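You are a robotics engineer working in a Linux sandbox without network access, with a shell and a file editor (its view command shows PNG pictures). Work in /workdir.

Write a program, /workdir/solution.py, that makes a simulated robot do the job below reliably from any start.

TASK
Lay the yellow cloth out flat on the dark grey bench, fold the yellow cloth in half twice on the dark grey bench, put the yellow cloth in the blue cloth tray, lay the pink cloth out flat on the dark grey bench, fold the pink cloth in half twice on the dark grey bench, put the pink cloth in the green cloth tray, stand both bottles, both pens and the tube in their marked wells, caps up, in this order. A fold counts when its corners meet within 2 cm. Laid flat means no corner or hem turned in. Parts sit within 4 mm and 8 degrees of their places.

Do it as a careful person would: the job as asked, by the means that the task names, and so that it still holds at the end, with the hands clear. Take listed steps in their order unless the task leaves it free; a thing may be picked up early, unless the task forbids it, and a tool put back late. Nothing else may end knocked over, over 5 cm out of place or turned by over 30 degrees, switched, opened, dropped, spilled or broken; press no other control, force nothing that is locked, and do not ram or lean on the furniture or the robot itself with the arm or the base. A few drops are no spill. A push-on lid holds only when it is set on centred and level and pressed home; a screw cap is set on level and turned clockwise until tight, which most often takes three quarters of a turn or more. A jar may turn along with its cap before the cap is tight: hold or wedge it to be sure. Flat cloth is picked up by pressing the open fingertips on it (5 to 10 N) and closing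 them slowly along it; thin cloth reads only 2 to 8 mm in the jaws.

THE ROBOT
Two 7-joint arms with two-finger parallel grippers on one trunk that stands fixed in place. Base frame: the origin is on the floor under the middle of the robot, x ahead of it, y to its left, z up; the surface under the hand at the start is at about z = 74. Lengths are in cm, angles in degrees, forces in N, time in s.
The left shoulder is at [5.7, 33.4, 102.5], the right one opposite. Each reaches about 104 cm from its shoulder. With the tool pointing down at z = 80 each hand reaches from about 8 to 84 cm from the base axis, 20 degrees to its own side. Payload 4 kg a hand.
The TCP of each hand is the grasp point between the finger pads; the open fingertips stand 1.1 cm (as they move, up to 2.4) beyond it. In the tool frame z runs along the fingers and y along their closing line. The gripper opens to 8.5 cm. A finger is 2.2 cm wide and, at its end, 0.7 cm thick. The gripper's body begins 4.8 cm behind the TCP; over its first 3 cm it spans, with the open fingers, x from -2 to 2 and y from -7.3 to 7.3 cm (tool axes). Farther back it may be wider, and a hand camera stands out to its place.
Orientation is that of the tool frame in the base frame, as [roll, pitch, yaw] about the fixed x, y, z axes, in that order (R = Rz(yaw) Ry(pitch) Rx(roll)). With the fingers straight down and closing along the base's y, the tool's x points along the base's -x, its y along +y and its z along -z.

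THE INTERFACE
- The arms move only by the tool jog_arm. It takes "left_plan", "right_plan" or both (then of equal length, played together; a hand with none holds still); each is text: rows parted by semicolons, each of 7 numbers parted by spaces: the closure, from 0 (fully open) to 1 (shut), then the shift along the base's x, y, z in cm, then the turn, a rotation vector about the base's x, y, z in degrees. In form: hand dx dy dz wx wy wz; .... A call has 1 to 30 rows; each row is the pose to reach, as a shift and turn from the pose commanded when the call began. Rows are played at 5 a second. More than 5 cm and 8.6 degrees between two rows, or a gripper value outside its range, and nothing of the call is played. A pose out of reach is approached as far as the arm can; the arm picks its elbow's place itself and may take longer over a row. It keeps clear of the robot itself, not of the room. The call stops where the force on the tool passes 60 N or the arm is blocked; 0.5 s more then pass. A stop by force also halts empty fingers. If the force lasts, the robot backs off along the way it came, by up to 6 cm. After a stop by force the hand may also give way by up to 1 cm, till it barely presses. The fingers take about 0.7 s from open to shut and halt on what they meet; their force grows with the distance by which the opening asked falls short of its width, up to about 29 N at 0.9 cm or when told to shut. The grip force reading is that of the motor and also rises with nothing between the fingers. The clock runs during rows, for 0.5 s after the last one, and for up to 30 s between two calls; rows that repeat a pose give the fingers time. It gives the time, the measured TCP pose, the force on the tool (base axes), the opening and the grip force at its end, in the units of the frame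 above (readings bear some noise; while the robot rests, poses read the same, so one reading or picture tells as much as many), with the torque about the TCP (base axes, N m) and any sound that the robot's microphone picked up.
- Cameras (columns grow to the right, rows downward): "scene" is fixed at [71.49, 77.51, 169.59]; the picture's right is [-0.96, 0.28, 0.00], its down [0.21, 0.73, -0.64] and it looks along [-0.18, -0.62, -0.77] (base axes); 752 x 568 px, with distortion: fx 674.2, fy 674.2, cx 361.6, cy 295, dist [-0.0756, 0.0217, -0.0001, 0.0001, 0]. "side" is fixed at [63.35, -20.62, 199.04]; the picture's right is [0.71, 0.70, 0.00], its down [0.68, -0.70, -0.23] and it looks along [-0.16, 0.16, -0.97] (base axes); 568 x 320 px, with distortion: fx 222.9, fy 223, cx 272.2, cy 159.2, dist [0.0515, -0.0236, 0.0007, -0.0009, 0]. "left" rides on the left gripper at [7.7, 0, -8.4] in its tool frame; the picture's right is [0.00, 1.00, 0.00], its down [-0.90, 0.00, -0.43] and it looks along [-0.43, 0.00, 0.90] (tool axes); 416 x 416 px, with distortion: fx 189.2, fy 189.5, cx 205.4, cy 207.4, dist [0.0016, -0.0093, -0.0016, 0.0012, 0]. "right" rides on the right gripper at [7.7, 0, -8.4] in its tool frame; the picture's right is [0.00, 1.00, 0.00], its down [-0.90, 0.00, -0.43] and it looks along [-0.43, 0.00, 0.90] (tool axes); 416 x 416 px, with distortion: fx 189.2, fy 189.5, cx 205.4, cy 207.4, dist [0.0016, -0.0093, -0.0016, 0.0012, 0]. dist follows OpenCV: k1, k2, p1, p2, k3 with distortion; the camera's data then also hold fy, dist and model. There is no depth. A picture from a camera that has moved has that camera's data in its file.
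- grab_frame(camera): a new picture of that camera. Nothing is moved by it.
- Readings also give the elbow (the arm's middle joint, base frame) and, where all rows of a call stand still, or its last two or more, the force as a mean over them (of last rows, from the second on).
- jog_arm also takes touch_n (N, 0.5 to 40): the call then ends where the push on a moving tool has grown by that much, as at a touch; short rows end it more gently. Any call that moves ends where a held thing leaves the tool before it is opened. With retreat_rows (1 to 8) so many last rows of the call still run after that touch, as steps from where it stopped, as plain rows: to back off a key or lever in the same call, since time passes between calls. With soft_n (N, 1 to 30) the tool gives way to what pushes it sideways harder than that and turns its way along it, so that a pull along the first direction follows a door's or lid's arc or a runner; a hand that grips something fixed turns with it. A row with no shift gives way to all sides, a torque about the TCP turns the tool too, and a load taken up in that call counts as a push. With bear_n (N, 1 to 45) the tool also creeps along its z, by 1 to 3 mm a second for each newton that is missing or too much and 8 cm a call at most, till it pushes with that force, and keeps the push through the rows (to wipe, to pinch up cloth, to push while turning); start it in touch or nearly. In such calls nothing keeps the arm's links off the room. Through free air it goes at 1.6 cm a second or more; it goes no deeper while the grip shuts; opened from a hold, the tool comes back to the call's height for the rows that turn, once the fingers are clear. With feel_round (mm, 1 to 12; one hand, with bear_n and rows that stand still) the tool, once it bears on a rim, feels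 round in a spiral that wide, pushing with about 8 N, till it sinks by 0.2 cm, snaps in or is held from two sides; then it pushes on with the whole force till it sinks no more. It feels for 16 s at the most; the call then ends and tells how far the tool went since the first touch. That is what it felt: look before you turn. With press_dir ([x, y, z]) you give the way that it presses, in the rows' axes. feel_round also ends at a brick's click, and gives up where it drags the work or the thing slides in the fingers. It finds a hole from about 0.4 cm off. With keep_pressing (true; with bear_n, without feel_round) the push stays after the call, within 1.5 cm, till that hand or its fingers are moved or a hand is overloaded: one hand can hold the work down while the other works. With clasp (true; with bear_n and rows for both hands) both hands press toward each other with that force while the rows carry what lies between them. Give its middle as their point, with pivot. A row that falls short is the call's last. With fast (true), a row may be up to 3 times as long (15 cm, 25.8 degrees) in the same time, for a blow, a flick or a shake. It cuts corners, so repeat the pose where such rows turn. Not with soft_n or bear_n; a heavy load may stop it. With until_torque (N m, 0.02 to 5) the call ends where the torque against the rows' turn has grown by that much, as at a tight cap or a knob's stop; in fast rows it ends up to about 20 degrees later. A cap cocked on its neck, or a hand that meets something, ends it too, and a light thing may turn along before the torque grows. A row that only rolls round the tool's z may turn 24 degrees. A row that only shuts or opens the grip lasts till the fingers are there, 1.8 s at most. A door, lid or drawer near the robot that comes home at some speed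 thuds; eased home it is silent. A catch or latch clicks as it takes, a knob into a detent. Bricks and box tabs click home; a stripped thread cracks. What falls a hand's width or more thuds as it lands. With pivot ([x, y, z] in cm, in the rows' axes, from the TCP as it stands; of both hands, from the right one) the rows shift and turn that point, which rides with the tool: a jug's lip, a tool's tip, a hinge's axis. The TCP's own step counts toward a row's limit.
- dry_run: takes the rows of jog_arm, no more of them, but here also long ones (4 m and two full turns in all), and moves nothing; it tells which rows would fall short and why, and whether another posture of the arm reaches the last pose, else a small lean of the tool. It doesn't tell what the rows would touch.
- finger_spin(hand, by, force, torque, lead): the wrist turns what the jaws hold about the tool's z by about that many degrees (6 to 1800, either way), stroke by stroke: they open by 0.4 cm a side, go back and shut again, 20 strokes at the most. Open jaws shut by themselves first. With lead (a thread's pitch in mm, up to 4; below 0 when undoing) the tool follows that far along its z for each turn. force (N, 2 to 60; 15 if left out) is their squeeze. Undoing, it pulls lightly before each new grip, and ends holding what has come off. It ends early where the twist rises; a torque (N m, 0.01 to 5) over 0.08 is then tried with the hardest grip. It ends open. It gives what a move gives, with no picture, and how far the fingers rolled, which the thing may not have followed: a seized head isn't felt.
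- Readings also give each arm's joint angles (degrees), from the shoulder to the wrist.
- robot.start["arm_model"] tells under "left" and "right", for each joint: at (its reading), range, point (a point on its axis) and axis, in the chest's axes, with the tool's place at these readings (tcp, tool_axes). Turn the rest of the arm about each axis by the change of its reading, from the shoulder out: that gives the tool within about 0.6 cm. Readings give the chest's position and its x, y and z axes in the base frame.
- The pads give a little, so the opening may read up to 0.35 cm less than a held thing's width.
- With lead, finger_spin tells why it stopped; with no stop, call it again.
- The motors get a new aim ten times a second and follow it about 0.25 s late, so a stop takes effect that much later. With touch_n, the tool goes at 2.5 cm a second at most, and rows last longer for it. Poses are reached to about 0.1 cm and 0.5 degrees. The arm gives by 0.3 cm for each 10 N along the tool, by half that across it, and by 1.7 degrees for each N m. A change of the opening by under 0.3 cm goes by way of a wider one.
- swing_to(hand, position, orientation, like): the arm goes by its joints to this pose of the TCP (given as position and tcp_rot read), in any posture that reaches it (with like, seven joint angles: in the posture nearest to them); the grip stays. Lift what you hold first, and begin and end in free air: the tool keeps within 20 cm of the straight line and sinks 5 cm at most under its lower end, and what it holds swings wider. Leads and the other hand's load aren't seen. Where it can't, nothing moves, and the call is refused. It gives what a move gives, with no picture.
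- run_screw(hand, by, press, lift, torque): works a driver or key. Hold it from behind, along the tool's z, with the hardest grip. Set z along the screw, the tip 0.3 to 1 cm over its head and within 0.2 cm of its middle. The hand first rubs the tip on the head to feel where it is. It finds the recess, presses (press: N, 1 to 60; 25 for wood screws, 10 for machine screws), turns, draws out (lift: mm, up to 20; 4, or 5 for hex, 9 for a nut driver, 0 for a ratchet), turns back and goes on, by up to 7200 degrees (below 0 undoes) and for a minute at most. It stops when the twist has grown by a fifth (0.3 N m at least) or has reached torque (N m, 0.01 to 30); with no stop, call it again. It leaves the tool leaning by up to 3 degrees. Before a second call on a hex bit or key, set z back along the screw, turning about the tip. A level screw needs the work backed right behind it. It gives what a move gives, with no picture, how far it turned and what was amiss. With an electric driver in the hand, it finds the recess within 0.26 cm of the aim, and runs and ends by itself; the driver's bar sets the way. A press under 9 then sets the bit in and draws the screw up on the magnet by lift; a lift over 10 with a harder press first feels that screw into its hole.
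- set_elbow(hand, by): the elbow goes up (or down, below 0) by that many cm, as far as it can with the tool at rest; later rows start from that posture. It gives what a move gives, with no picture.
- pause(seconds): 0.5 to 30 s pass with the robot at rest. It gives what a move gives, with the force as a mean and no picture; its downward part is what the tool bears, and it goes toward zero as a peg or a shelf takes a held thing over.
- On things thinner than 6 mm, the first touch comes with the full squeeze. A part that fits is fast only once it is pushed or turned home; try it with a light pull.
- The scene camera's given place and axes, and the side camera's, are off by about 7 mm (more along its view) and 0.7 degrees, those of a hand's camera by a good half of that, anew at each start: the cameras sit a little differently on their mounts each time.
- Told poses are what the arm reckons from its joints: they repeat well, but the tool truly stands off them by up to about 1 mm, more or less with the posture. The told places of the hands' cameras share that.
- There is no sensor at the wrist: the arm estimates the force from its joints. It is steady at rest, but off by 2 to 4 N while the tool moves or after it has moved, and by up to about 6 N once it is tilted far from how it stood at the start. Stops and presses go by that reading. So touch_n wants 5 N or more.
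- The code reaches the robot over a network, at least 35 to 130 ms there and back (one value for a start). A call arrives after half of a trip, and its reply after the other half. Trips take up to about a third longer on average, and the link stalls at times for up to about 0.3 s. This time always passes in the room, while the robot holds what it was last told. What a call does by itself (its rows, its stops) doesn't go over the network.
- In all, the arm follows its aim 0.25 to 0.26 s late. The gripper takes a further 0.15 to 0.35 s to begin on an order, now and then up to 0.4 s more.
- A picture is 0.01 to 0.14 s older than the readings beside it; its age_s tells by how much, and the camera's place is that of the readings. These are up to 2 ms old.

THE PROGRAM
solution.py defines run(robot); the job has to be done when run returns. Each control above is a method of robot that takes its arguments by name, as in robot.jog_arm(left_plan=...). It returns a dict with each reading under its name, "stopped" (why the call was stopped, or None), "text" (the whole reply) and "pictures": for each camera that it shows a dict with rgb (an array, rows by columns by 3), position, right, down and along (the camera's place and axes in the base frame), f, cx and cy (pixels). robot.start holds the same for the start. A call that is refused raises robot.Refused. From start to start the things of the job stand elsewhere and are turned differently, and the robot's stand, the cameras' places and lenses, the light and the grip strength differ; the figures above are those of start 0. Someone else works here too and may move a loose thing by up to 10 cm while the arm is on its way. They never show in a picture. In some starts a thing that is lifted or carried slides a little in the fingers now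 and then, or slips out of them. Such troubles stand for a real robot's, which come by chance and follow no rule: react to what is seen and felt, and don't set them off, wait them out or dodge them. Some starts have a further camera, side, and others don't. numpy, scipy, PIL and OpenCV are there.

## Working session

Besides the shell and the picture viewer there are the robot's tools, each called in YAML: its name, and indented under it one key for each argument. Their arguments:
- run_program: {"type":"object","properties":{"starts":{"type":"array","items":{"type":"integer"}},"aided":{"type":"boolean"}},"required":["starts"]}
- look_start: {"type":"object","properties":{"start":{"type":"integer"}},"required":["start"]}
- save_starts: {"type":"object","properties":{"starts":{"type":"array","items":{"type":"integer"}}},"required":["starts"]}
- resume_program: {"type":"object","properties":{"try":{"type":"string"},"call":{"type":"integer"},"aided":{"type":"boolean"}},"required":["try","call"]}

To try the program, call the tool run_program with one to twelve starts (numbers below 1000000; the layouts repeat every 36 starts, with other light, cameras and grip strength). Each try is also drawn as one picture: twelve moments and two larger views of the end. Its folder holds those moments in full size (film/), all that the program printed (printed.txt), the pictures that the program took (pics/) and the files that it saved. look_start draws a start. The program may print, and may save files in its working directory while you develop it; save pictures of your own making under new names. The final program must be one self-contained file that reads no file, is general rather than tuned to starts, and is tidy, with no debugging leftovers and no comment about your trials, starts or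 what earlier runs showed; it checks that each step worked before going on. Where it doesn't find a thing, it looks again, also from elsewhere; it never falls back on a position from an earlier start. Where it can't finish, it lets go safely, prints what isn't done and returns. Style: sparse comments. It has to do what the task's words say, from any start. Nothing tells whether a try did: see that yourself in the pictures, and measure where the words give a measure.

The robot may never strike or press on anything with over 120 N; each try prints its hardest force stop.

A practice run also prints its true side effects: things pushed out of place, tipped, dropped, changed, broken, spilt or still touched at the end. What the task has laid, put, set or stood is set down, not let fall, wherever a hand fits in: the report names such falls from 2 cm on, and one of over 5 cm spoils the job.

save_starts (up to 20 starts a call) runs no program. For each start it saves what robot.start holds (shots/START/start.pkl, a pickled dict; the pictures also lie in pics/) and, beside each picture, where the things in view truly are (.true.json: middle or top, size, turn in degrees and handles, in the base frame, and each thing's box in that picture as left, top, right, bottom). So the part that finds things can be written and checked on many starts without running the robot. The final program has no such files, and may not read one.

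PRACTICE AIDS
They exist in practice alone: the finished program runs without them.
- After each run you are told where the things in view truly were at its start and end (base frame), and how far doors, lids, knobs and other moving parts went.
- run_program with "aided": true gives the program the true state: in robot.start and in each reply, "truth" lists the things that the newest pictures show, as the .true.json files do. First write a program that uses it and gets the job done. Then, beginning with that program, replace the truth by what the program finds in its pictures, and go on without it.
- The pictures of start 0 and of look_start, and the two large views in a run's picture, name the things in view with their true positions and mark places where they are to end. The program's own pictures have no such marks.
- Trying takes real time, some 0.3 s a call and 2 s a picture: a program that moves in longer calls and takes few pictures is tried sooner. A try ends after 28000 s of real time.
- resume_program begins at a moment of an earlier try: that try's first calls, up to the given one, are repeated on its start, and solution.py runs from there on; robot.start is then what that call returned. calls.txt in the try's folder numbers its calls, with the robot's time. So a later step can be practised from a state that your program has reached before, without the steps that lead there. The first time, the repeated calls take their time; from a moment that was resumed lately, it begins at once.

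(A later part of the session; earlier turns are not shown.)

```bash
cd /workdir; sed -n 330,612p src/40_cloth.py
```

```text
            self.pluck({h: q for h, q in plan.items() if h not in flat}, (3.0, 1.9, 0.9)[patch.area > 290:])
        return all(self.holds(h) for h in plan)

    def carry(self, ways, step=3.0, **options):
        """Moves hands that hold the cloth; tells whether they all still do."""
        stopped = self.rig.move({h: [reaching(h, q) for q in way] for h, way in ways.items()}, step=step, **options)
        return not stopped and all(self.holds(h) for h in ways)

    def rise(self, hands):
        poses = {h: self.rig.pose(h) for h in hands}
        self.rig.withdraw({h: reaching(h, q.but(p=at(q.p, max(HIGH, q.p[2])))) for h, q in poses.items()}, step=4)

    def let_go(self, hands):
        """Lays down what the hands hold, along a slope toward the middle of the free space; opens them and rises."""
        rig = self.rig
        held = [rig.pose(h).p for h in hands if self.holds(h)]
        if held and held[0][2] > BENCH + 8:
            drop = held[0][2] - BENCH - 6.5
            slope = [np.sign(self.centre[0] - held[0][0]) * min(drop, 24), 0, -drop]
            rig.move({h: reaching(h, rig.pose(h).shifted(slope)) for h in hands}, step=3)
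        rig.play({h: [rig.pose(h).but(grip=closure(3))] * 3 for h in hands})
        self.rise(hands)

    def free_hands(self):
        holding = [h for h in HANDS if self.holds(h)]
        if holding:
            self.let_go(holding)
        self.rise(HANDS)

    def spread(self, way, span):
        """Sets the fingertips down and opens them along the cloth, which draws the pinched ridge flat."""
        def opened(q, width):
            return q.but(p=q.p + at(width / 2 * way, tip_length(width) - tip_length(0) - 0.25), grip=closure(width))

        self.press(HANDS)
        widths = [*np.linspace(0, span, 9)[1:], span, span]
        self.rig.play({h: [opened(self.rig.pose(h), width) for width in widths] for h in HANDS})

    def draw(self, way):
        """Takes the open hands on to the hem and draws the cloth along by it, which pulls out the last pleat."""
        rig = self.rig
        steps = [(0, 2.5, closure(PINCH)), (1.2, 3.5, closure(1.5)), (2.4, 3.5, 1.0), (2.4, 1.3, 1.0)]
        rig.withdraw({h: [rig.pose(h).shifted(at(d * way, z)).but(grip=grip) for d, z, grip in steps] for h in HANDS}, step=1)
        self.slide(HANDS, 7 * way)

    def slide(self, hands, shift):
        """Presses the shut fingertips on the cloth, moves it along the bench and leaves it."""
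        rig = self.rig
        self.press(hands)
        rig.move({h: rig.pose(h).shifted(at(shift, 0)) for h in hands}, step=1, **PRESS)
        rig.withdraw({h: reaching(h, rig.pose(h).but(p=at(rig.pose(h).p, BENCH + 9), grip=0.85)) for h in hands}, step=4)

    def release(self, hands, way, lean):
        """Opens the upper fingers off a fold that has been laid down, and draws the lower ones out from under it."""
        rig = self.rig
        angle = math.radians(max(lean, 28))
        off, back = at(-way * math.cos(angle), math.sin(angle)), at(way * math.sin(angle), math.cos(angle))
        rig.play({h: [rig.pose(h).shifted(w * (0.35 * off + 0.1 * UP)).but(grip=closure(w)) for w in (1, 2, 3, 3)] for h in hands})
        clear = {h: rig.pose(h).shifted(4 * back) for h in hands}
        rig.withdraw({h: [reaching(h, q), reaching(h, q.but(p=q.p + 5 * UP, lean=q.lean + lean * way))] for h, q in clear.items()}, step=2)

    def trail(self, hand, patch, places, start, end):
        """Lifts the cloth by one hand, at the first of the places that suits, and lays it down from start to end."""
        spots = [self.fold_spot(patch, xy) for xy in places]
        choices = [(cost + 0.4 * rank, q, spot) for rank, spot in enumerate(spots) for cost, q in self.grip_options(hand, spot)[:1]]
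        if not choices:
            raise Trouble(f"the {patch.colour} cloth is out of reach")
        _, q, spot = min(choices, key=lambda choice: choice[0])
        self.rig.travel({OTHER[hand]: resting(OTHER[hand])})
        self.hover({hand: q})
        self.led, self.best, self.folds = np.zeros(2), 0, 0
        if self.take(patch, {hand: q}, {hand: spot}):
            q = self.rig.pose(hand)
            way = [q.but(p=at(q.p, BENCH + 14))]
            way += [q.but(p=at(xy, BENCH + z), lean=(0, 0)) for xy, z in ((q.p, 34), (start, 34), (end, 6.5))]
            self.carry({hand: way}, step=3.5)
        self.let_go([hand])

    def inner_places(self, patch):
        inner = MAP_CORNER + CELL * np.argwhere(patch.depth > 0.75 * patch.depth.max())
        return [inner.mean(0), *self.random.choice(inner, 5)]

    def hang(self, bulk, start, goal):
        """Peels the cloth off the bench and takes both hands to start, their line turned to the goal."""
        poses = {h: self.rig.pose(h) for h in HANDS}
        turn = wrap(goal - bearing(line_of(poses)))
        middle = (poses["left"].p + poses["right"].p)[:2] / 2
        peeled = at(middle + 0.8 * bulk, BENCH + 14)
        stages = [turned(poses, 0, peeled)]
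        for part in np.linspace(0, 1, 2 + int(abs(turn) / 25))[1:]:
            stages.append(turned(poses, part * turn, at(peeled + part * (start - peeled), peeled[2] + part ** 0.5 * (start[2] - peeled[2]))))
        return stages[-1] if self.carry({h: [stage[h] for stage in stages] for h in HANDS}, step=3.5) else None

    def lay(self, patch, spots, flip):
        """Hangs the cloth between both hands, draws it taut and lays it down along x; flipped, its other face comes up."""
        rig = self.rig
        line = line_of({h: rig.pose(h) for h in HANDS})
        bulk = float((patch.middle - rig.pose("left").p[:2]) @ across(unit(line)))
        way = np.array([1.0 if (bulk > 0) != flip else -1.0, 0.0])
        by_hem = all(spot.flat for spot in spots.values())
        whole_hem = by_hem and norm(line) > CLOTH - 6
        centre = self.centre - [4 * (by_hem and way[0] < 0), 0]
        # The lower edge meets the bench at a low angle, so that it trails and is not turned under.
        path = [(-25, 29.5), (-25, 26), (-25, 26), (-17, 23.3), (-1, 6), (2, 6)] if by_hem else [(-21, 32), (5, 6.5), (11, 6.5)]
        path += [(7, 5)] * (flip and by_hem)
        poses = self.hang(bulk * across(unit(line)), at(centre + path[0][0] * way, BENCH + path[0][1]), 90)
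        self.led = way * (6 if flip or not by_hem else 1 if whole_hem else 3)
        if not poses:
            return
        room = max((CLOTH - 2 if whole_hem else 34) - norm(line), 1)
        rig.move({h: rig.pose(h).shifted([0, SIDE[h] * room / 2, 0]) for h in HANDS}, step=0.5, touch_n=5)
        half = min(norm(line_of({h: rig.pose(h) for h in HANDS})) / 2 - 0.25, 15.5)
        log("LAY whole", whole_hem, "way", way[0], "span", norm(line), "taut", 2 * half + 0.5, "flip", flip)  #D
        ways = {h: [poses[h].but(p=at(centre + d * way + [0, SIDE[h] * half], BENCH + z)) for d, z in path] for h in HANDS}
        with_care = by_hem and not flip and all(abs(heading(poses[h].yaw)[1]) > 0.9 for h in HANDS)
        for h in HANDS if with_care else ():
            ways[h][-1] = ways[h][-1].but(lean=(0, 0 if half > 10.5 else poses[h].lean[1]))
            ways[h].append(ways[h][-1].shifted(at(-2.5 * way, -3.0)))
        if self.carry(ways, step=4.3 if by_hem else 3.5) and with_care:
            self.spread(way, PINCH)
            self.draw(way)

    def spy(self, what):  #D
        self.rig.call("grab_frame", camera="scene")  #D
        t = self.rig.thing(self.colour + " cloth")  #D
        log("SPY", what, t and t["top_z"], t and t["own_corners"])  #D

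    def unmoved(self, patch, views):
        """Whether the views show the cloth where it was; a doubt that a second overview has cleared is not raised again."""
        shade, seen = blend(views, [v.shade(patch.colour) for v in views], patch.level)
        near = seen & (cv2.dilate(patch.mask, np.ones((41, 41))) > 0)
        wrong = cv2.erode((near & ((shade > 0) != (patch.mask > 0))).astype(np.uint8), np.ones((7, 7)))
        log("UNMOVED", wrong.sum() * CELL ** 2)  #D
        if wrong.sum() * CELL ** 2 < 6 or norm(patch.middle - self.doubted) < 0.4:
            return True
        self.doubted = patch.middle
        return False

    def to_middle(self, patch, view, spot):
        """The shift along its closing line that takes the spot halfway between the hems; a pleat is at the end that led."""
        closing, steps = spot.closings[0], np.arange(-15.5, 15.5, 0.05)
        strip = [[at(spot.xy + d * closing + aside * across(closing), patch.level - 0.1) for aside in (-0.4, 0, 0.4)] for d in steps]
        shade, seen = view.read(view.shade(patch.colour), np.array(strip))
        inside = steps[shade.mean(1) > 0]
        if not seen.all() or len(inside) < 2 or abs(np.ptp(inside) - CLOTH) > 1.5:
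            return np.zeros(2)
        pleat = max(0, CLOTH - np.ptp(inside)) * unit(self.led) @ closing
        log("MIDDLE", view.hand, inside[0], inside[-1], "pleat", float(pleat))  #D
        return (inside[0] + inside[-1] + pleat) / 2 * closing

    # ---- steps

    def smooth(self, patch, flip=False):
        """Lays the cloth down anew by the best two spots; when that has long brought no gain, it is shaken up."""
        self.best, self.stale = max(self.best, patch.area), 0 if patch.area > self.best + 25 else self.stale + 1
        self.folds, stuck = 0, self.stale > 4
        if patch.area < 560:
            self.led = 6 * unit(self.led)
        plan, spots = self.choose(patch) if patch.area > 600 or not stuck else (None, None)
        log("ROUND", "stale", self.stale, plan and [(np.round(spots[h].xy, 1).tolist(), spots[h].flat) for h in HANDS])  #D
        if not plan:
            return self.fetch(patch)
        self.hover(plan)
        if self.take(patch, plan, spots):
            self.lay(patch, spots, flip or stuck)
        if flip or stuck:
            self.best = 0
        if any(self.rig.grip[h] > 0.9 for h in HANDS):
            self.let_go(HANDS)

    def fetch(self, patch):
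        """Draws the cloth through the middle of the free space by one end, which also undoes its folds."""
        hand = "left" if patch.middle[1] > max(0, self.centre[1] - 8) else "right"
        ring = MAP_CORNER + CELL * outline(patch.depth > min(2.5, 0.7 * patch.depth.max()))
        ends = [ring[np.argmax(ring @ heading(angle))] for angle in self.random.permutation([45, 135, 225, 315])]
        self.trail(hand, patch, ends + self.inner_places(patch), self.centre + [16, -6 * SIDE[hand]], self.centre + [-8, 6 * SIDE[hand]])

    def turn_out(self, ear):
        """Clamps a tip that curls up, bends it the other way and lays it down; False if no tip stood up to be clamped."""
        rig, out = self.rig, ear.out
        hinge = ear.corner - max(EAR, ear.size - 0.3) * out
        first = "left" if ear.corner[1] > self.centre[1] else "right"

        def tip(yaw, s, height, lean=0, width=0.0):
            return by_tip(pose(np.zeros(3), yaw, -lean * out, closure(width)), hinge + (s + width / 2) * out, height)

        choices = [(hand, yaw, bent, back) for back in (50, 35, 20) for bent in ((-11, 8, 55), (-13, 6.5, 35))
                   for hand in (first, OTHER[first]) for yaw in sorted(yaws_for(hand, out), key=lambda yaw: abs(abs(yaw) - 146))]
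        for hand, yaw, bent, back in choices:
            way = [tip(yaw, *step) for step in [(-1.5, 3.5), (-8, 8, 25), bent, bent, (-6, 7, 0.8 * back), (-1, 3.5, 0.9 * back), (0.6, 1.2, back)]]
            if all(in_reach(hand, q) and gap(q.spheres(), self.obstacles) > 0.3 for q in way) and rig.can_follow(hand, way):
                break
        else:
            return False
        log("EAR", ear.corner, ear.size, hand, yaw, bent, back)  #D
        rig.travel({OTHER[hand]: resting(OTHER[hand]).shifted([0, 8 * SIDE[OTHER[hand]], 0])})
        self.hover({hand: tip(yaw, -3, 6, width=3.5)})
        rig.move({hand: [tip(yaw, -3, height, width=3.5) for height in (3, 0.35, 0.35)]}, step=3)
        rig.move({hand: tip(yaw, 0.1, 0.35, width=3.5)}, step=0.7, hold=1)
        rig.play({hand: [tip(yaw, 0.1, 0.35, width=width) for width in (2.8, 2.1, 1.4, 0.8, 0.4)]})
        self.shut([hand], 1)
        caught = self.holds(hand)
        log("CAUGHT", caught, rig.width(hand))  #D
        if caught:
            rig.move({hand: way}, step=2)
        here = rig.pose(hand).but(grip=closure(1.5))
        rig.play({hand: [here.shifted([0, 0, 0.6])] * 3})
        rig.withdraw({hand: [here.shifted(at(1.5 * out, 2.1)), here.shifted(at(1.5 * out, 8))]}, step=2)
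        return caught

    def fold(self, patch, first, goal_x):
        """Lifts the cloth along a middle line and lays the two hanging halves down together."""
        rig = self.rig
        lines = [(patch.middles[k], patch.middles[k + 2]) for k in (0, 1)]
        a, b = min(lines, key=lambda line: abs(unit(line[1] - line[0])[0]) if first else norm(line[1] - line[0]))
        along = unit(b - a)
        inset, goal = (FROM_SIDE, 90) if first else ((norm(b - a) - 10.4) / 2, 180)
        ends = [Spot(xy, [across(along)], True, NARROW) for xy in (a + inset * along, b - inset * along)]
        choices = [(*self.pair_plan(spots, goal), spots) for spots in (dict(zip(HANDS, ends)), dict(zip(HANDS, ends[::-1])))]
        _, plan, spots = min(choices, key=lambda choice: choice[0])
        log("FOLD", first, "variant", 1, plan and [(np.round(q.p, 1).tolist(), round(q.yaw), np.round(q.lean).tolist()) for q in plan.values()])  #D
        if not plan:
            return self.fetch(patch)
        self.hover(plan)
        views = {h: rig.look(h) for h in HANDS}
        if not self.unmoved(patch, list(views.values())):
            return
        shifts = {h: self.to_middle(patch, views[h], spots[h]) for h in HANDS}
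        shifts = shifts if first else dict.fromkeys(HANDS, sum(shifts.values()) / 2)
        gripped = self.take(patch, {h: q.shifted(at(shifts[h], 0)) for h, q in plan.items()}, spots, doubled=not first)
        self.led = np.zeros(2)
        if not gripped or not (first or min(map(rig.width, HANDS)) > BOTH_LAYERS):
            log("UNDO", rig.width("left"), rig.width("right"))  #D
            self.spread(np.zeros(2), NARROW)
            return self.rise(HANDS)
        self.folds = 1 if first else 2
        poses = self.hang(np.zeros(2), at((a + b) / 2, BENCH + 17), goal)
        if poses:
            ways, way, lean = self.runway(poses, first, goal_x)
            steady = self.carry({h: ways[h][:1] for h in HANDS}, step=2.5, hold=3)
            self.spy("hanging")  #D
            if steady and self.carry(ways, step=2.5):
                return self.release(HANDS, way, lean)
        self.let_go(HANDS)

    def put_in(self, patch, tray):
        """Clamps the last fold with one finger under it and draws the cloth over the rim; False if it must be laid out anew."""
        rig, hand = self.rig, "right"
        k = int(np.argmin(patch.middles[:, 1]))
        nose, out = patch.middles[k], unit(patch.middles[k] - patch.middles[k - 2])
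        way = min((unit(edge) for edge in tray - np.roll(tray, 1, 0)), key=lambda edge: edge[1])
        lacking = max(self.rim_beside(nose[0]) + 11.3, tray[:, 1].max() + 3) - nose[1]
        log("NOSE", nose, out, "lacking", float(lacking))  #D
        if lacking > 11:
            return False
        rig.travel({"left": resting("left")})
        if lacking > 0:
            q = reaching(hand, by_tip(pose(np.zeros(3), -180, grip=1.0), patch.middles[k - 2] + 3 * out, 1.6))
            self.hover({hand: q})
            rig.move({hand: q})
            self.slide([hand], np.array([0, lacking + 1.5]))
            return True

        def at_nose(s, height, width):
            return reaching(hand, slanted(nose + s * out, height, out, 54, width))

        self.hover({hand: at_nose(1.2, 0.15, 3.2)})
        if not self.unmoved(patch, [rig.look(hand)]):
            return True
        rig.move({hand: at_nose(1.2, 0.15, 3.2)}, step=2.5, hold=1)
        rig.move({hand: at_nose(-0.7, 0.15, 3.2)}, step=0.5, hold=1)
        rig.play({hand: [at_nose(*step) for step in ((-0.7, 0.2, 2.4), (-0.8, 0.3, 1.7), (-1.0, 0.3, 1.2), (-1.2, 0.3, 0.8), (-1.3, 0.3, 0.6))]})
        if rig.width(hand) > 0.95:
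            self.release([hand], out, 54)
            return False
        self.shut([hand], 1)
        path = [(-13, 4.2, 54), (-7, 4.2, 54), (0, 3.0, 45), (4.5, 1.3, 40), (6.2, 1.3, 40)]
        ways = [at_nose(1, 3.0, 0.6)] + [slanted(tray.mean(0) + d * way, height, way, lean, 0.6) for d, height, lean in path]
        if self.holds(hand) and self.carry({hand: [q.but(grip=1.0) for q in ways]}, step=1.5):
            self.release([hand], way, 40)
        else:
            self.let_go([hand])
        return True
```

```bash
cd /workdir; cat src/20_view.py src/30_shape.py
```

```text
# ---------------------------------------------------------------- pictures

CAMERA = np.array([7.7, 0.0, -8.4])
CLEAR_ROWS = 232
MAP_CORNER, MAP_SHAPE, CELL = np.array([12.0, -66.0]), (470, 660), 0.2
# Hue range and least saturation, once the bench is made neutral grey.
COLOURS = {
    "yellow": (41, 60, 0.42), "pink": (-26, -2, 0.24), "red": (-4, 14, 0.42), "orange": (26, 46, 0.34),
    "green": (105, 165, 0.2), "blue": (205, 232, 0.3),
}


class View:
    """A hand camera's picture, with the camera's mounting error taken out."""

    def __init__(self, picture, hand, mount, usual_grey=None):
        self.picture, self.hand, self.usual_grey = picture, hand, usual_grey
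        self.rgb = picture["rgb"]
        self.focal = np.array([picture["f"], picture.get("fy", picture["f"])])
        self.middle = np.array([picture["cx"], picture["cy"]])
        self.dist = np.array(picture.get("dist", np.zeros(5)), float)
        self.shades = {}
        self.remount(mount)

    def remount(self, mount):
        told = np.array([self.picture[k] for k in ("right", "down", "along")], float).T
        self.place = np.array(self.picture["position"], float) + told @ mount[:3]
        self.axes = told @ Rotation.from_rotvec(mount[3:], degrees=True).as_matrix()

    def project(self, points):
        d = (np.asarray(points, float) - self.place) @ self.axes
        x, y = (d[..., i] / np.maximum(d[..., 2], 1e-3) for i in (0, 1))
        k1, k2, p1, p2, _ = self.dist
        r = np.minimum(x * x + y * y, 3.0)
        gain = 1 + k1 * r + k2 * r * r
        u = x * gain + 2 * p1 * x * y + p2 * (r + 2 * x * x)
        v = y * gain + p1 * (r + 2 * y * y) + 2 * p2 * x * y
        return np.stack([u, v], -1) * self.focal + self.middle

    def rays(self, pixels):
        plain = ((np.asarray(pixels, float).reshape(-1, 2) - self.middle) / self.focal)[:, None]
        xy = cv2.undistortPoints(plain, np.eye(3), self.dist)[:, 0]
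        return np.column_stack([xy, np.ones(len(xy))]) @ self.axes.T

    def on_level(self, pixels, z):
        rays = self.rays(pixels)
        return (self.place + rays * ((z - self.place[2]) / rays[:, 2:]))[:, :2]

    def read(self, image, points):
        """The image at a grid of points in space, and which of them it shows."""
        uv = self.project(points).astype(np.float32)
        seen = (uv.min(-1) > 2) & (uv[..., 0] < image.shape[1] - 3) & (uv[..., 1] < CLEAR_ROWS)
        return cv2.remap(image, uv[..., 0], uv[..., 1], cv2.INTER_LINEAR), seen

    def from_above(self, image, z):
        """The image as a map of the level z (rows along x, columns along y), and where it shows that level."""
        points = MAP_CORNER + CELL * np.moveaxis(np.indices(MAP_SHAPE), 0, -1)
        return self.read(image, np.dstack([points, np.full(MAP_SHAPE, z)]))

    @cached_property
    def clear(self):
        """The pixels that the open fingers don't cover."""
        rows, columns = np.indices(self.rgb.shape[:2])
        return (rows < CLEAR_ROWS) | ((rows < 315) & (np.abs(columns - self.middle[0]) < 22))

    @cached_property
    def smoothed(self):
        return cv2.GaussianBlur(self.rgb.astype(np.float32), (0, 0), 0.6)

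    @cached_property
    def grey(self):
        """The bench's colour in this picture."""
        pixels = np.argwhere(np.ones((CLEAR_ROWS // 4, self.rgb.shape[1] // 4))) * 4
        places, samples = self.on_level(pixels[:, ::-1], BENCH), self.smoothed[pixels[:, 0], pixels[:, 1]]
        if self.usual_grey is None:
            dull = np.ptp(samples, axis=1) < 0.33 * samples.max(1)
        else:
            tints = samples / self.usual_grey
            dull = (np.ptp(tints, axis=1) < 0.18 * tints.max(1)) & (tints.max(1) < 1.5)
            if dull.sum() < 300:
                return self.usual_grey
        central = dull & (np.abs(places - [58, 0]) < [26, 38]).all(1)
        samples = samples[central if central.sum() > 300 else dull]
        low, high = np.percentile(samples.sum(1), [20, 50])
        return samples[(samples.sum(1) >= low) & (samples.sum(1) <= high)].mean(0)

    @cached_property
    def hsv(self):
        """Hue, saturation and brightness, with the bench as neutral grey of brightness 1."""
        return cv2.cvtColor(self.smoothed / self.grey, cv2.COLOR_RGB2HSV)

    def shade(self, colour):
        """From 1 where a pixel has the colour to -1 where it has not."""
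        if colour not in self.shades:
            hue, saturation, light = np.moveaxis(self.hsv, -1, 0)
            if colour == "white":
                fit = np.minimum((light - 1.55) / 0.3, (0.3 - saturation) / 0.1)
            elif colour == "black":
                fit = np.minimum((0.72 - light) / 0.15, (0.45 - saturation) / 0.1)
            else:
                low, high, least = COLOURS[colour]
                inside = (high - low) / 2 - np.abs(wrap(hue - (low + high) / 2))
                fit = np.minimum(np.minimum(inside / 2, (saturation - least) / 0.12), (light - 0.3) / 0.1)
            self.shades[colour] = np.clip(fit, -1, 1).astype(np.float32)
        return self.shades[colour]


def blend(views, images, z):
    """Mean map of the level z over the views that show each place; -1 where none does."""
    maps = [view.from_above(image, z) for view, image in zip(views, images)]
    count = sum(seen.astype(np.float32) for _, seen in maps)
    return np.where(count > 0, sum(image * seen for image, seen in maps) / np.maximum(count, 1), -1), count > 0


def blobs(mask):
    """The mask's connected pieces, largest first."""
    count, labels, stats, _ = cv2.connectedComponentsWithStats(mask.astype(np.uint8))
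    return (labels == i for i in sorted(range(1, count), key=lambda i: -stats[i, cv2.CC_STAT_AREA]))


def outline(mask):
    contours = cv2.findContours(mask.astype(np.uint8), cv2.RETR_EXTERNAL, cv2.CHAIN_APPROX_NONE)[0]
    return max(contours, key=len)[:, 0, ::-1]


def calibrate(views):
    """The camera's offset from its told place that makes the rays to like marks in the views meet."""
    z = BENCH + 1
    maps = []
    for view in views:
        light = np.log(view.rgb.astype(np.float32).mean(2) + 10)
        light, seen = view.from_above(light, z)
        detail = cv2.GaussianBlur(light, (0, 0), 1) - cv2.GaussianBlur(light, (0, 0), 12)
        maps.append((np.clip(128 + 110 * detail, 0, 255).astype(np.uint8), cv2.erode(seen.astype(np.uint8), np.ones((21, 21)))))
    pairs = []
    for i, j in itertools.permutations(range(len(views)), 2):
        (first, seen_first), (second, seen_second) = maps[i], maps[j]
        marks = cv2.goodFeaturesToTrack(first, 120, 0.03, 6, mask=seen_first & seen_second, blockSize=7)
        if marks is None:
            continue
        there, found, misfit = cv2.calcOpticalFlowPyrLK(first, second, marks, None, winSize=(13, 13), maxLevel=2)
        back = cv2.calcOpticalFlowPyrLK(second, first, there, None, winSize=(13, 13), maxLevel=2)[0]
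        good = (found[:, 0] == 1) & (np.linalg.norm(back - marks, axis=-1)[:, 0] < 0.4) & (misfit[:, 0] < 12)
        if good.any():
            places = [np.column_stack([MAP_CORNER + CELL * m[good, 0, ::-1], np.full(good.sum(), z)]) for m in (marks, there)]
            pairs.append((views[i], views[i].project(places[0]), views[j], views[j].project(places[1])))

    def misses(mount):
        for view in views:
            view.remount(mount)
        gaps = [mount / 0.25 * 0.05]
        for first, pixels, second, others in pairs:
            rays, base = first.rays(pixels), second.place - first.place
            normal = np.cross(rays, base)
            other = second.rays(others)
            gap = np.sum(normal * other, 1) / np.linalg.norm(normal, axis=1) / np.linalg.norm(other, axis=1)
            gaps.append(gap * (second.place[2] - z))
        return np.concatenate(gaps)

    mount = np.zeros(6)
    for scale in (0.3, 0.1, 0.05):
        mount = least_squares(misses, mount, loss="cauchy", f_scale=scale).x
    for view in views:
        view.remount(mount)
    left = misses(mount)  #D
    log("mount", mount, "marks", len(left), "median gap", float(np.median(np.abs(left))))  #D
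    return mount



# ---------------------------------------------------------------- cloth outlines

CLOTH = 27.5
HALF = CLOTH / 2
Corner = namedtuple("Corner", "xy index edges runs")


class Patch:
    """A cloth's outline and creases, as it lies on the bench."""

    def __init__(self, views, colour, z, mask, seen):
        self.views, self.colour, self.level = views, colour, z
        cells = outline(mask)
        self.mask = cv2.fillPoly(np.zeros(MAP_SHAPE, np.uint8), [cells[:, ::-1].copy()], 1)
        self.rim = MAP_CORNER + CELL * cells
        self.area = float(self.mask.sum()) * CELL ** 2
        self.middle = MAP_CORNER + CELL * np.argwhere(self.mask).mean(0)
        self.whole = not (cv2.dilate(self.mask, np.ones((5, 5))) > seen).any()
        self.depth = CELL * cv2.distanceTransform(self.mask, cv2.DIST_L2, 5)
        self.slopes, count = np.zeros((2, *MAP_SHAPE)), np.zeros(MAP_SHAPE)
        for view in views:
            light, shown = view.from_above(np.log(view.hsv[..., 2] + 0.05), z)
            shown = cv2.erode((shown & (view.from_above(view.shade(colour), z)[0] > 0)).astype(np.uint8), np.ones((7, 7)))
            self.slopes += np.array(np.gradient(cv2.GaussianBlur(light, (0, 0), 1.5))) / CELL * shown
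            count += shown
        self.slopes /= np.maximum(count, 1)

    @staticmethod
    def sample(image, points):
        cells = np.clip(np.round((np.asarray(points) - MAP_CORNER) / CELL).astype(int), 0, np.array(MAP_SHAPE) - 1)
        return image[..., cells[..., 0], cells[..., 1]]

    def slopes_round(self, xy, radius):
        offsets = np.argwhere(np.ones((21, 21))) / 10 - 1
        return self.sample(self.slopes, xy + radius * offsets[np.hypot(*offsets.T) <= 1])

    def roughness(self, xy, radius=3.2):
        return float(np.percentile(np.hypot(*self.slopes_round(xy, radius)), 90))

    def over_creases(self, xy):
        """The direction that crosses the creases round a place."""
        slopes = self.slopes_round(xy, 3.5)
        return np.linalg.eigh(slopes @ slopes.T)[1][:, 1]

    def walk(self, index, way):
        """Rim points from one on, in one direction."""
        return self.rim[(index + way * np.arange(len(self.rim) // 2)) % len(self.rim)]

    @cached_property
    def corners(self):
        """The square corners of the rim, each with the directions and lengths of its two straight edges."""
        ahead, behind = np.roll(self.rim, -12, 0) - self.rim, np.roll(self.rim, 12, 0) - self.rim
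        bend = np.sum(ahead * behind, 1) / np.linalg.norm(ahead, axis=1).clip(0.1) / np.linalg.norm(behind, axis=1).clip(0.1)
        convex = self.sample(self.mask, self.rim + (ahead + behind) / 3) > 0
        found = []
        for i in np.flatnonzero(convex & (bend > -0.5) & (bend == np.max([np.roll(bend, k) for k in range(-10, 11)], axis=0))):
            lines, runs = [], []
            for way in (1, -1):
                points = self.walk(i, way)
                near = points[5:30].astype(np.float32)
                along = cv2.fitLine(near, cv2.DIST_L2, 0, 0.01, 0.01)[:2, 0].astype(float)
                lines.append((along * np.sign(along @ (near[-1] - near[0])), near.mean(0)))
                ends = range(10, len(points), 2)
                stray = (np.abs((points[:n] - points[0]) @ across(unit(points[n] - points[0]))).max() for n in ends)
                last = next((n for n, s in zip(ends, stray) if s > 0.55 + 0.02 * n * CELL), ends[-1])
                runs.append(norm(points[last - 4] - points[0]))
            edges = [along for along, _ in lines]
            if abs(edges[0] @ edges[1]) < 0.3 and min(runs) > 3.5:
                xy = np.linalg.solve([across(e) for e in edges], [across(e) @ on for e, on in lines])
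                if norm(xy - self.rim[i]) < 1.0 and all(norm(xy - c.xy) > 2 for c in found):
                    found.append(Corner(xy, int(i), edges, runs))
        for k, xy in enumerate(self.quad if self.dent < 0.9 else ()):  # a tip that is turned in hides its corner
            i = int(np.argmin(np.linalg.norm(self.rim - xy, axis=1)))
            hems = sorted((self.quad[j % 4] - xy for j in (k - 1, k + 1)), key=lambda hem: -unit(hem) @ (self.walk(i, 1)[30] - xy))
            if norm(self.rim[i] - xy) < 2.4 and abs(unit(hems[0]) @ unit(hems[1])) < 0.15 and all(norm(xy - c.xy) > 3 for c in found):
                found.append(Corner(xy, i, [unit(hem) for hem in hems], [norm(hem) for hem in hems]))
        return found

    @cached_property
    def quad(self):
        """Corners of the four straight lines that fit the rim best."""
        box = cv2.boxPoints(cv2.minAreaRect(self.rim.astype(np.float32))).astype(float)
        for _ in range(2):
            lines = []
            for a, b in zip(box, np.roll(box, -1, 0)):
                along, normal = unit(b - a), across(unit(b - a))
                t, off = (self.rim - a) @ along, (self.rim - a) @ normal
                near = self.rim[(t > 2) & (t < norm(b - a) - 2) & (np.abs(off) < 2.5)]
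                if len(near) > 10:
                    fit = cv2.fitLine(near.astype(np.float32), cv2.DIST_L1, 0, 0.01, 0.01)[:, 0].astype(float)
                    normal, a = across(fit[:2]), fit[2:]
                lines.append((normal, normal @ a))
            pairs = [(lines[k - 1], lines[k]) for k in range(4)]
            if min(abs(across(p[0]) @ q[0]) for p, q in pairs) < 0.7:
                break
            box = np.array([np.linalg.solve([p[0], q[0]], [p[1], q[1]]) for p, q in pairs])
        return box

    @cached_property
    def sides(self):
        return np.linalg.norm(np.roll(self.quad, -1, 0) - self.quad, axis=1)

    @cached_property
    def middles(self):
        return (self.quad + np.roll(self.quad, -1, 0)) / 2

    @cached_property
    def partings(self):
        """How far the rim and its four straight lines part at most: along the sides, and at the corners too."""
        border = np.concatenate([np.linspace(a, b, 100) for a, b in zip(self.quad, np.roll(self.quad, -1, 0))])
        apart = np.linalg.norm(border[:, None] - self.rim, axis=-1)
        gaps = np.concatenate([apart.min(1), apart.min(0)])
        from_corner = np.linalg.norm(np.concatenate([border, self.rim])[:, None] - self.quad, axis=-1).min(1)
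        return float(gaps[from_corner > 3.5].max(initial=0)), float(gaps.max())

    @property
    def dent(self):
        return self.partings[0]

    def spans(self, length, width, slack, dent, notch):
        """Whether the outline is a neat rectangle of this size."""
        sides = np.roll(self.sides, int(self.sides[::2].sum() < self.sides[1::2].sum()))
        return self.whole and np.abs(sides - [length, width] * 2).max() < slack and self.dent < dent and self.partings[1] < notch

    def notch(self, corner, hems):
        """Where the two hems near a corner would meet, and how far the cloth falls short of that place."""
        normals, offsets = [across(hem) for hem in hems], []
        for hem, normal in zip(hems, normals):
            along, off = (self.rim - corner) @ hem, (self.rim - corner) @ normal
            near = off[(along > 3) & (along < 8) & (np.abs(off) < 1.5)]
            if len(near) < 10:
                return None
            offsets.append(np.median(near))
        meeting = corner + np.linalg.solve(normals, offsets)
        return meeting, float(((self.rim - meeting) @ unit(hems[0] + hems[1])).min())


def find_patch(views, colour, z):
    shade, seen = blend(views, [v.shade(colour) for v in views], z)
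    mask = cv2.morphologyEx((shade > 0).astype(np.uint8), cv2.MORPH_CLOSE, np.ones((3, 3)))
    mask = next(blobs(cv2.morphologyEx(mask, cv2.MORPH_OPEN, np.ones((2, 2)), anchor=(0, 0)) & mask), None)
    return Patch(views, colour, z, mask, seen) if mask is not None and mask.sum() * CELL ** 2 > 60 else None
```

```bash
cd /workdir; ls runs | tail -30; ls runs/054* | head -30; ls dev; cat dev/f4.py; cat dev/f3.py
```

```text
050_start47
050_start5
050_start52
050_start59
051_start11
052_start11
053_start0
053_start13
053_start17
053_start2
053_start21
053_start24
053_start28
053_start3
053_start35
053_start4
053_start7
053_start9
054_start10
054_start12
054_start15
054_start19
054_start22
054_start27
054_start31
054_start38
054_start45
054_start53
054_start6
054_start8
runs/054_start10:
calls.txt
film
film.png
log.txt
pics
printed.txt
seen.pkl
solution.py
views.pkl

runs/054_start12:
calls.txt
film
film.png
log.txt
pics
printed.txt
seen.pkl
solution.py
views.pkl

runs/054_start15:
calls.txt
film
film.png
log.txt
pics
printed.txt
seen.pkl
arm1.py
base.py
build.py
cfg.py
col.py
cu.py
cur.py
curl.py
cz.py
e1.py
e10.py
e11.py
e12.py
e13.py
e14.py
e15.py
e16.py
e17.py
e2.py
e3.py
e4.py
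e5.py
e6.py
e7.py
e8.py
e9.py
ear2.py
ears.py
ed.py
f2.py
f3.py
f4.py
f5.py
foldpics.py
fp2.py
kits.py
last.py
lay.py
layouts.py
laypics.py
laystat.py
lib.py
mock.py
mont.py
o.sh
orth.py
ov.py
r2.py
reach.py
rounds.py
seq.py
spyf.py
src_050
src_053
st.py
stat.py
sv.py
sv2.py
t1.py
t10.py
t11.py
t12.py
t13.py
t14.py
t15.py
t16.py
t17.py
t18.py
t19.py
t2.py
t20.py
t21.py
t3.py
t4.py
t5.py
t6.py
t7.py
t8.py
t9.py
trays.py
vw.py
x1.py
x2.py
x3.py
x4.py
x5.py
x5t.py
x6.py
x7.py
x8.py
x9.py
xb.py
import sys,re,glob,ast,numpy as np
# fold-2 pinches: widths through the stages, for the hem-side hand and the crease-side hand
np.set_printoptions(precision=1,suppress=True,linewidth=220)
for d in sorted(glob.glob(f'runs/{sys.argv[1]}_start*')):
    L=open(d+'/log.txt').read().split('\n')
    for i,l in enumerate(L):
        if l.startswith('FOLD False') and 'None' not in l:
            n=[x for x in L[:i] if x.startswith('#')][-1].split()[0]
            prev=[x for x in L[:i] if x.startswith('SEEN')][-1]
            c0=np.array(ast.literal_eval(prev.split(' at ')[1]))
            plan=ast.literal_eval(l[l.index('[(['):])
            hem=int(np.argmin([np.linalg.norm(np.array(p[0][:2])-c0[:,:2].mean(0)) for p in plan]))
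            W=[];res='';mid=[];Z=[];F=[]
            for x in L[i+1:]:
                if x.startswith('MIDDLE'): w=x.split(); mid.append(float(w[3])-float(w[2]))
                if x.startswith('#') and ' jog' in x and len(re.findall(r'w([\d.]+)/',x))==2:
                    w=[float(v) for v in re.findall(r'w([\d.]+)/',x)]
                    z=[float(v) for v in re.findall(r' [lr] [-\d.]+ [-\d.]+ ([\d.]+)',x)]
                    f=[int(v) for v in re.findall(r'F-?\d+,-?\d+,(-?\d+)',x)]
                    W.append(w);Z.append(z);F.append(f)
                if x.startswith('UNDO'): res='UNDO'; break
                if x.startswith('RUNWAY'): res='ok'; break
                if x.startswith('SEEN'): res='-'; break
            o=[hem,1-hem]
            k=[j for j,w in enumerate(W) if max(w)<1.6]
            if not k: continue
            k=k[0]
            print(d[5:].ljust(12),n.ljust(5),res.ljust(4),'hem=',"LR"[hem],'len',np.round(mid,1),'w',*['%.2f/%.2f'%(W[j][o[0]],W[j][o[1]]) for j in range(k,min(k+4,len(W)))],'z %.1f/%.1f'%(Z[k-1][o[0]],Z[k-1][o[1]]),'F',[F[k-1][j] for j in o],[F[k][j] for j in o],'lean',[int(np.hypot(*plan[j][2])) for j in o],'yaw',[plan[j][1] for j in o],prev.split('[')[1].split(']')[0])
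import sys,re,glob,ast,numpy as np
np.set_printoptions(precision=1,suppress=True,linewidth=220)
for d in sorted(glob.glob(f'runs/{sys.argv[1]}_start*')):
    L=open(d+'/log.txt').read().split('\n')
    for i,l in enumerate(L):
        if l.startswith('FOLD False'):
            n=[x for x in L[:i] if x.startswith('#')][-1].split()[0]
            prev=[x for x in L[:i] if x.startswith('SEEN')][-1]
            c0=np.array(ast.literal_eval(prev.split(' at ')[1]))
            print(d[5:],n,l[:200]); print('   before',c0.ravel())
            for x in L[i+1:]:
                if x.startswith('SPY') and '[[' in x:
                    c=np.array(ast.literal_eval(x[x.index('[['):])); print('   %-7s'%x.split()[1],(c-[c[:,0].mean(),c[:,1].max(),74]).ravel(), c[:,:2].mean(0))
                if x.startswith('SEEN'):
                    c=np.array(ast.literal_eval(x.split(' at ')[1])); print('   seen   ',(c-[c[:,0].mean(),c[:,1].max(),74]).ravel(), c[:,:2].mean(0), x.split(' TRUE')[0][5:]); break
```

```bash
cd /workdir; cat src/60_kit.py
```

```text
# ---------------------------------------------------------------- the kit

KIT_YAWS = range(-15, 286, 15)
PROBES = [(0, 0), (0.3, 0), (-0.3, 0), (0, 0.25), (0, -0.25), (0.6, 0), (-0.6, 0), (0.9, 0), (-0.9, 0)]
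Grip = namedtuple("Grip", "height yaw tilt end_yaw end_tilt")


def grip_pose(item, grip):
    """The open hand round the thing; it leans only about its closing line, so that the pads lie along the thing."""
    width = 2 * item.kind.body.radius
    if item.standing:
        q = pose(np.zeros(3), grip.yaw, grip.tilt * heading(grip.yaw))
        q = q.but(p=item.foot + grip.height * UP - q.axes[:, 2])
    else:
        yaw = wrap(bearing(item.axis), grip.yaw, 180)
        q = touching((item.foot + grip.height * item.axis)[:2], yaw, grip.tilt * heading(yaw), width, BENCH + max(0.15, width / 2 - 1.2))
    return q.but(grip=closure(width + 2.4))


def end_pose(item, grip, foot):
    """The hand with the thing's foot at its new place."""
    start = grip_pose(item, grip)
    yaw = start.yaw + grip.end_yaw - grip.yaw if grip.end_tilt == grip.tilt and not item.standing else grip.end_yaw
    q = pose(np.zeros(3), yaw, grip.end_tilt * heading(yaw), closure(2 * item.kind.body.radius + 1.2))
    return q.but(p=foot - q.axes @ start.axes.T @ (item.foot - start.p))


class Kit:
    """The bottles, the pens and the tube, all handled by the left hand."""

    hand = "left"

    def __init__(self, rig):
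        self.rig = rig
        self.block, self.measured = None, False
        self.items, self.placed = {}, []
        self.taken, self.blocked = None, []

    @property
    def empty(self):
        return [kind for kind in KIT if kind not in self.placed]

    def in_well(self, kind):
        return Item(kind, at(self.block.place(kind.well), WELL_FLOOR), UP)

    def obstacles(self, but=None):
        things = [self.in_well(kind) if kind in self.placed else self.items.get(kind) for kind in KIT if kind is not but]
        return np.concatenate([thing.spheres() for thing in [self.block, *things] if thing] + [np.zeros((0, 4))])

    def raised(self, q, load=0.0):
        """The pose, high enough for the hand and a load that hangs so far below it to pass over the kit."""
        top = max([BENCH + 9.5] + [WELL_FLOOR + kind.cap.high for kind in self.placed])
        under = max(load, (q.p[2] - q.spheres()[:, 2] + q.spheres()[:, 3]).max())
        return q.but(p=at(q.p, max(q.p[2], top + 1.5 + under)))

    def way_to(self, q, load=0.0):
        here = self.rig.pose(self.hand)
        ends = [self.raised(here, load), self.raised(q, load)]
        return [reaching(self.hand, end.but(p=at(end.p, max(e.p[2] for e in ends)))) for end in ends] + [q]

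    def go(self, q, load=0.0):
        way = self.way_to(q, load)
        if self.rig.move({self.hand: way}) and not (load and self.rig.width(self.hand) < 0.5):
            self.rig.travel({self.hand: way[1]})
            self.rig.travel({self.hand: q})

    # ---- looking

    def view_of(self, xy, yaw, height):
        """A picture from about straight above a place."""
        self.go(reaching(self.hand, pose(at(xy + 7.7 * heading(yaw), BENCH + height), yaw)))
        return self.rig.look(self.hand)

    def view_across(self, xy, yaw, height):
        """A picture that shows the side of a thing that stands there."""
        return self.view_of(xy - 9 * heading(yaw), yaw, height)

    def search(self, find, last=None):
        """Looks from place after place, first round where it last was, till find gives something for the views."""
        places = [(46, 22, 170), (46, 40, 120), (66, 36, 200), (66, 16, 150), (34, 30, 200), (44, 2, 120)]
        views = []
        for x, y, yaw in ([] if last is None else [(*last[:2] - 7 * heading(150), 150)]) + places:
            views.append(self.view_of(np.array([x, y]), yaw, 30))
            found = find(views)
            if found:
                return found
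        return None

    def locate(self, kind, views=(), last=None):
        item = find_item(kind, views, self.block) or self.search(lambda views: find_item(kind, views, self.block), last)
        if not item:
            raise Trouble(f"the {kind.name} was not found")
        self.items[kind] = item

    def locate_all(self, views):
        self.block = find_block(views, self.empty) or self.search(lambda views: find_block(views, self.empty))
        if not self.block:
            raise Trouble("the kit block was not found")
        for kind in KIT:
            self.locate(kind, views)

    def measure(self):
        """Finds the block's exact place; the first time from two sides, which also trues the camera."""
        rig, hand = self.rig, self.hand
        for attempt in range(3):
            near = float(np.clip(rig.pose(hand).yaw, 110, 230)) if attempt == 0 else 100 + 50 * attempt
            views = [self.view_of(self.block.middle, yaw, 20 + 6 * attempt) for yaw in ([near] if self.measured else [75, 250])]
            for rough in (self.block, None):
                rough = rough or find_block(views, self.empty)
                block, mount = fit_block(views, rough, self.empty, rig.mount[hand], not self.measured) if rough else (None, None)
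                if block:
                    self.block, rig.mount[hand], self.measured = block, mount, True
                    log("TRUE block", rig.thing("kit block") and [rig.thing("kit block")[k] for k in ("centre", "yaw")])  #D
                    return views
        raise Trouble("the wells were not found")

    # ---- choosing a grip

    def crowding(self, q, obstacles):
        spheres = q.spheres()
        room = min(gap(spheres, obstacles), (spheres[10:, 2] - spheres[10:, 3]).min() - BENCH)
        return math.inf if room < -0.3 else 4 * max(0, 1.2 - room) ** 2

    def grips(self, item, foot, upright):
        """The ways to take the thing and to set it down, cheapest first."""
        obstacles = self.obstacles(but=item.kind)
        if item.standing:
            starts = [(yaw, tilt, tilt) for tilt in range(-40, 41, 10) for yaw in KIT_YAWS]
        else:
            yaws = [yaw for yaw in bearing(item.axis) + np.arange(-360, 541, 180) if KIT_YAWS[0] - 20 < yaw < KIT_YAWS[-1] + 15]
            starts = [(yaw, -side * tilt, side * (90 * upright - tilt)) for yaw in yaws for tilt in (45, 38, 30, 20, 10, 0)
                      for side in [np.sign(heading(yaw) @ item.axis[:2])]]

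        heights = (6.0, 8.5, 11.0) if item.kind.cap.high > 12 else (5.7, 6.8)

        def cost(q):
            if not (in_reach(self.hand, q) and in_reach(self.hand, self.raised(q, 7))):
                return math.inf
            return self.crowding(q, obstacles) + norm(q.lean) / 25 + (abs(q.yaw - 146) / 110) ** 2 + max(0, 34 - norm(q.wrist - SHOULDER[self.hand])) / 6

        found, ends = [], {}
        for height, (yaw, tilt, end_tilt) in itertools.product(heights, starts):
            first = cost(grip_pose(item, Grip(height, yaw, tilt, 0, 0))) + 0.25 * (height - heights[0])
            for end_yaw in (KIT_YAWS if upright else [yaw]) if first < math.inf else ():
                grip, end = Grip(height, yaw, tilt, end_yaw, end_tilt), (height, end_yaw, end_tilt)
                if end not in ends:
                    q = end_pose(item, grip, foot)
                    ends[end] = cost(q) + 10 * sum(norm(q.axes - other.axes) < 0.6 for other in self.blocked)
                found.append((first + ends[end] + abs(end_yaw - yaw) / 150, grip))
        self.costs = sorted(found)[:1]  #D
        return [grip for total, grip in sorted(found) if total < math.inf]

    def plan(self, item, foot, upright):
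        tried = []
        for grip in self.grips(item, foot, upright):
            if all(np.abs(np.subtract(grip, other))[1:].sum() > 25 for other in tried):
                start, end = grip_pose(item, grip), end_pose(item, grip, foot)
                if self.rig.can_follow(self.hand, self.way_to(start) + [self.raised(start, 9), reaching(self.hand, self.raised(end, 9)), end]):
                    log("GRIP", item.kind.name, np.array(grip, float), "tried", len(tried))  #D
                    return grip
                tried.append(grip)
                if len(tried) > 40:
                    break
        raise Trouble(f"the hand has no way to take the {item.kind.name}")

    # ---- moves

    def holds(self, kind):
        return -0.6 < self.rig.width(self.hand) - 2 * kind.body.radius < 0.3

    def release(self, kind):
        rig, hand = self.rig, self.hand
        self.taken = None
        rig.play({hand: [rig.pose(hand).but(grip=closure(2 * kind.body.radius + 1.2))] * 3})
        rig.move({hand: reaching(hand, self.raised(rig.pose(hand)))}, step=3)

    def pick(self, kind, foot, upright):
        """Looks again from just above the thing, grips it and lifts it; gives the grip."""
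        rig, hand, confirmed = self.rig, self.hand, False
        for _ in range(7):
            item = self.items[kind]
            grip = self.plan(item, foot, upright)
            self.go(grip_pose(item, grip).shifted([0, 0, 7]))
            view = rig.look(hand)
            seen, fit = item.refined([view])
            log("LOOK", kind.name, seen.middle, seen.axis, fit, seen.likeness([view]), "TRUE", rig.thing(kind.name) and [rig.thing(kind.name)[k] for k in ("centre", "yaw", "tilt")])  #D
            if fit < (0.05 if confirmed else LIKELY):
                self.locate(kind, last=item.middle)
                confirmed = norm(self.items[kind].foot - item.foot) < 1.5
                continue
            self.items[kind] = seen
            if norm(seen.foot - item.foot) > 0.9:
                continue
            q = grip_pose(seen, grip)
            if not rig.move({hand: [q.shifted([0, 0, 4]), q]}, step=1.2):
                rig.play({hand: [q.but(grip=g) for g in np.linspace(q.grip, 1, 6)[1:]]})
                if self.holds(kind):
                    self.taken = kind, q
                    rig.move({hand: self.raised(q, 7).but(grip=1.0)}, step=2.5)
                    if self.holds(kind):
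                        return grip
            self.release(kind)
            self.locate(kind, last=item.middle)
        raise Trouble(f"the {kind.name} could not be picked up")

    def set_down(self, kind, q):
        """Lowers the thing till it touches the bench and lets go."""
        self.go(q.but(grip=1.0).shifted([0, 0, 3.5]), load=9)
        if self.holds(kind):
            self.rig.move({self.hand: q.but(grip=1.0).shifted([0, 0, -0.1])}, step=0.4, touch_n=7)
        self.release(kind)

    def insert(self, kind, q):
        """Lowers the thing into its well, probing beside the spot while it meets the rim; tells whether it is in."""
        rig, hand = self.rig, self.hand
        rim = BLOCK_TOP - WELL_FLOOR
        q = q.but(grip=1.0)
        self.go(q.shifted([0, 0, rim + 3.5]), load=9)
        rig.call("grab_frame", camera=hand); t = rig.thing(kind.name); log("HOVER", kind.name, "well", self.block.place(kind.well), "expect z", WELL_FLOOR + rim + 3.5 + kind.cap.high / 2, "TRUE", t and [t[k] for k in ("centre", "yaw", "tilt")])  #D
        for ahead, aside in PROBES:
            if not self.holds(kind):
                return False
            spot = q.p[:2] + ahead * heading(q.yaw) + aside * heading(q.yaw + 90)
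            rig.move({hand: [q.but(p=at(spot, z)) for z in (rig.pose(hand).p[2], q.p[2] - 0.3)]}, step=0.35, touch_n=7)
            here = rig.pose(hand)
            log("INSERT", kind.name, (ahead, aside), "height", here.p[2] - q.p[2])  #D
            if here.p[2] - q.p[2] < rim - 0.9:
                return self.holds(kind)
            rig.move({hand: here.but(p=at(here.p, max(here.p[2], q.p[2] + rim) + 0.5))})
            if here.p[2] - q.p[2] > rim + 1.6:
                self.blocked.append(q)
                break
        return False

    # ---- steps

    def move_aside(self, kind, foot):
        for _ in range(3):
            upright = self.items[kind].standing
            grip = self.pick(kind, foot, upright)
            item = self.items[kind]
            self.set_down(kind, end_pose(item, grip, foot))
            there = item._replace(foot=foot).middle
            self.locate(kind, [self.view_across(there[:2], 150, 24)], there)
            if norm((self.items[kind].middle - there)[:2]) < 3:
                return
        raise Trouble(f"the {kind.name} could not be moved aside")

    def stand(self, kind):
        self.measure()
        self.blocked = []
        for _ in range(6):
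            grip = self.pick(kind, self.in_well(kind).foot, True)
            item = self.items[kind]
            if not self.insert(kind, end_pose(item, grip, self.in_well(kind).foot)) and self.holds(kind):
                self.set_down(*self.taken)
                self.measure()
                continue
            self.placed.append(kind)
            self.release(kind)
            if self.stands(kind):
                return
            self.placed.pop()
            self.measure()
            if self.stands(kind):
                return self.placed.append(kind)
            self.locate(kind, last=self.block.middle)
        raise Trouble(f"the {kind.name} would not go into its well")

    def stands(self, kind):
        """Whether the well's dark mouth is filled and the thing's colour shows above it."""
        well, coloured = self.block.place(kind.well), int(kind.body.colour == "white")
        mouth = np.array([[at(well + part * kind.body.radius * heading(a), BLOCK_TOP) for a in range(0, 360, 30)] for part in (0.25, 0.6)])
        for yaw in (150, 90, 230, 30):
            view = self.view_across(well, yaw, 24)
            light = np.median(view.read(view.hsv[..., 2], mouth)[0])
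            fit = self.in_well(kind).likeness([view])
            log("STANDS", kind.name, fit, float(light), "TRUE", self.rig.thing(kind.name) and [self.rig.thing(kind.name)[k] for k in ("centre", "tilt")])  #D
            if light > 0.72 and fit[coloured] > -0.62:
                return True
        return False
```

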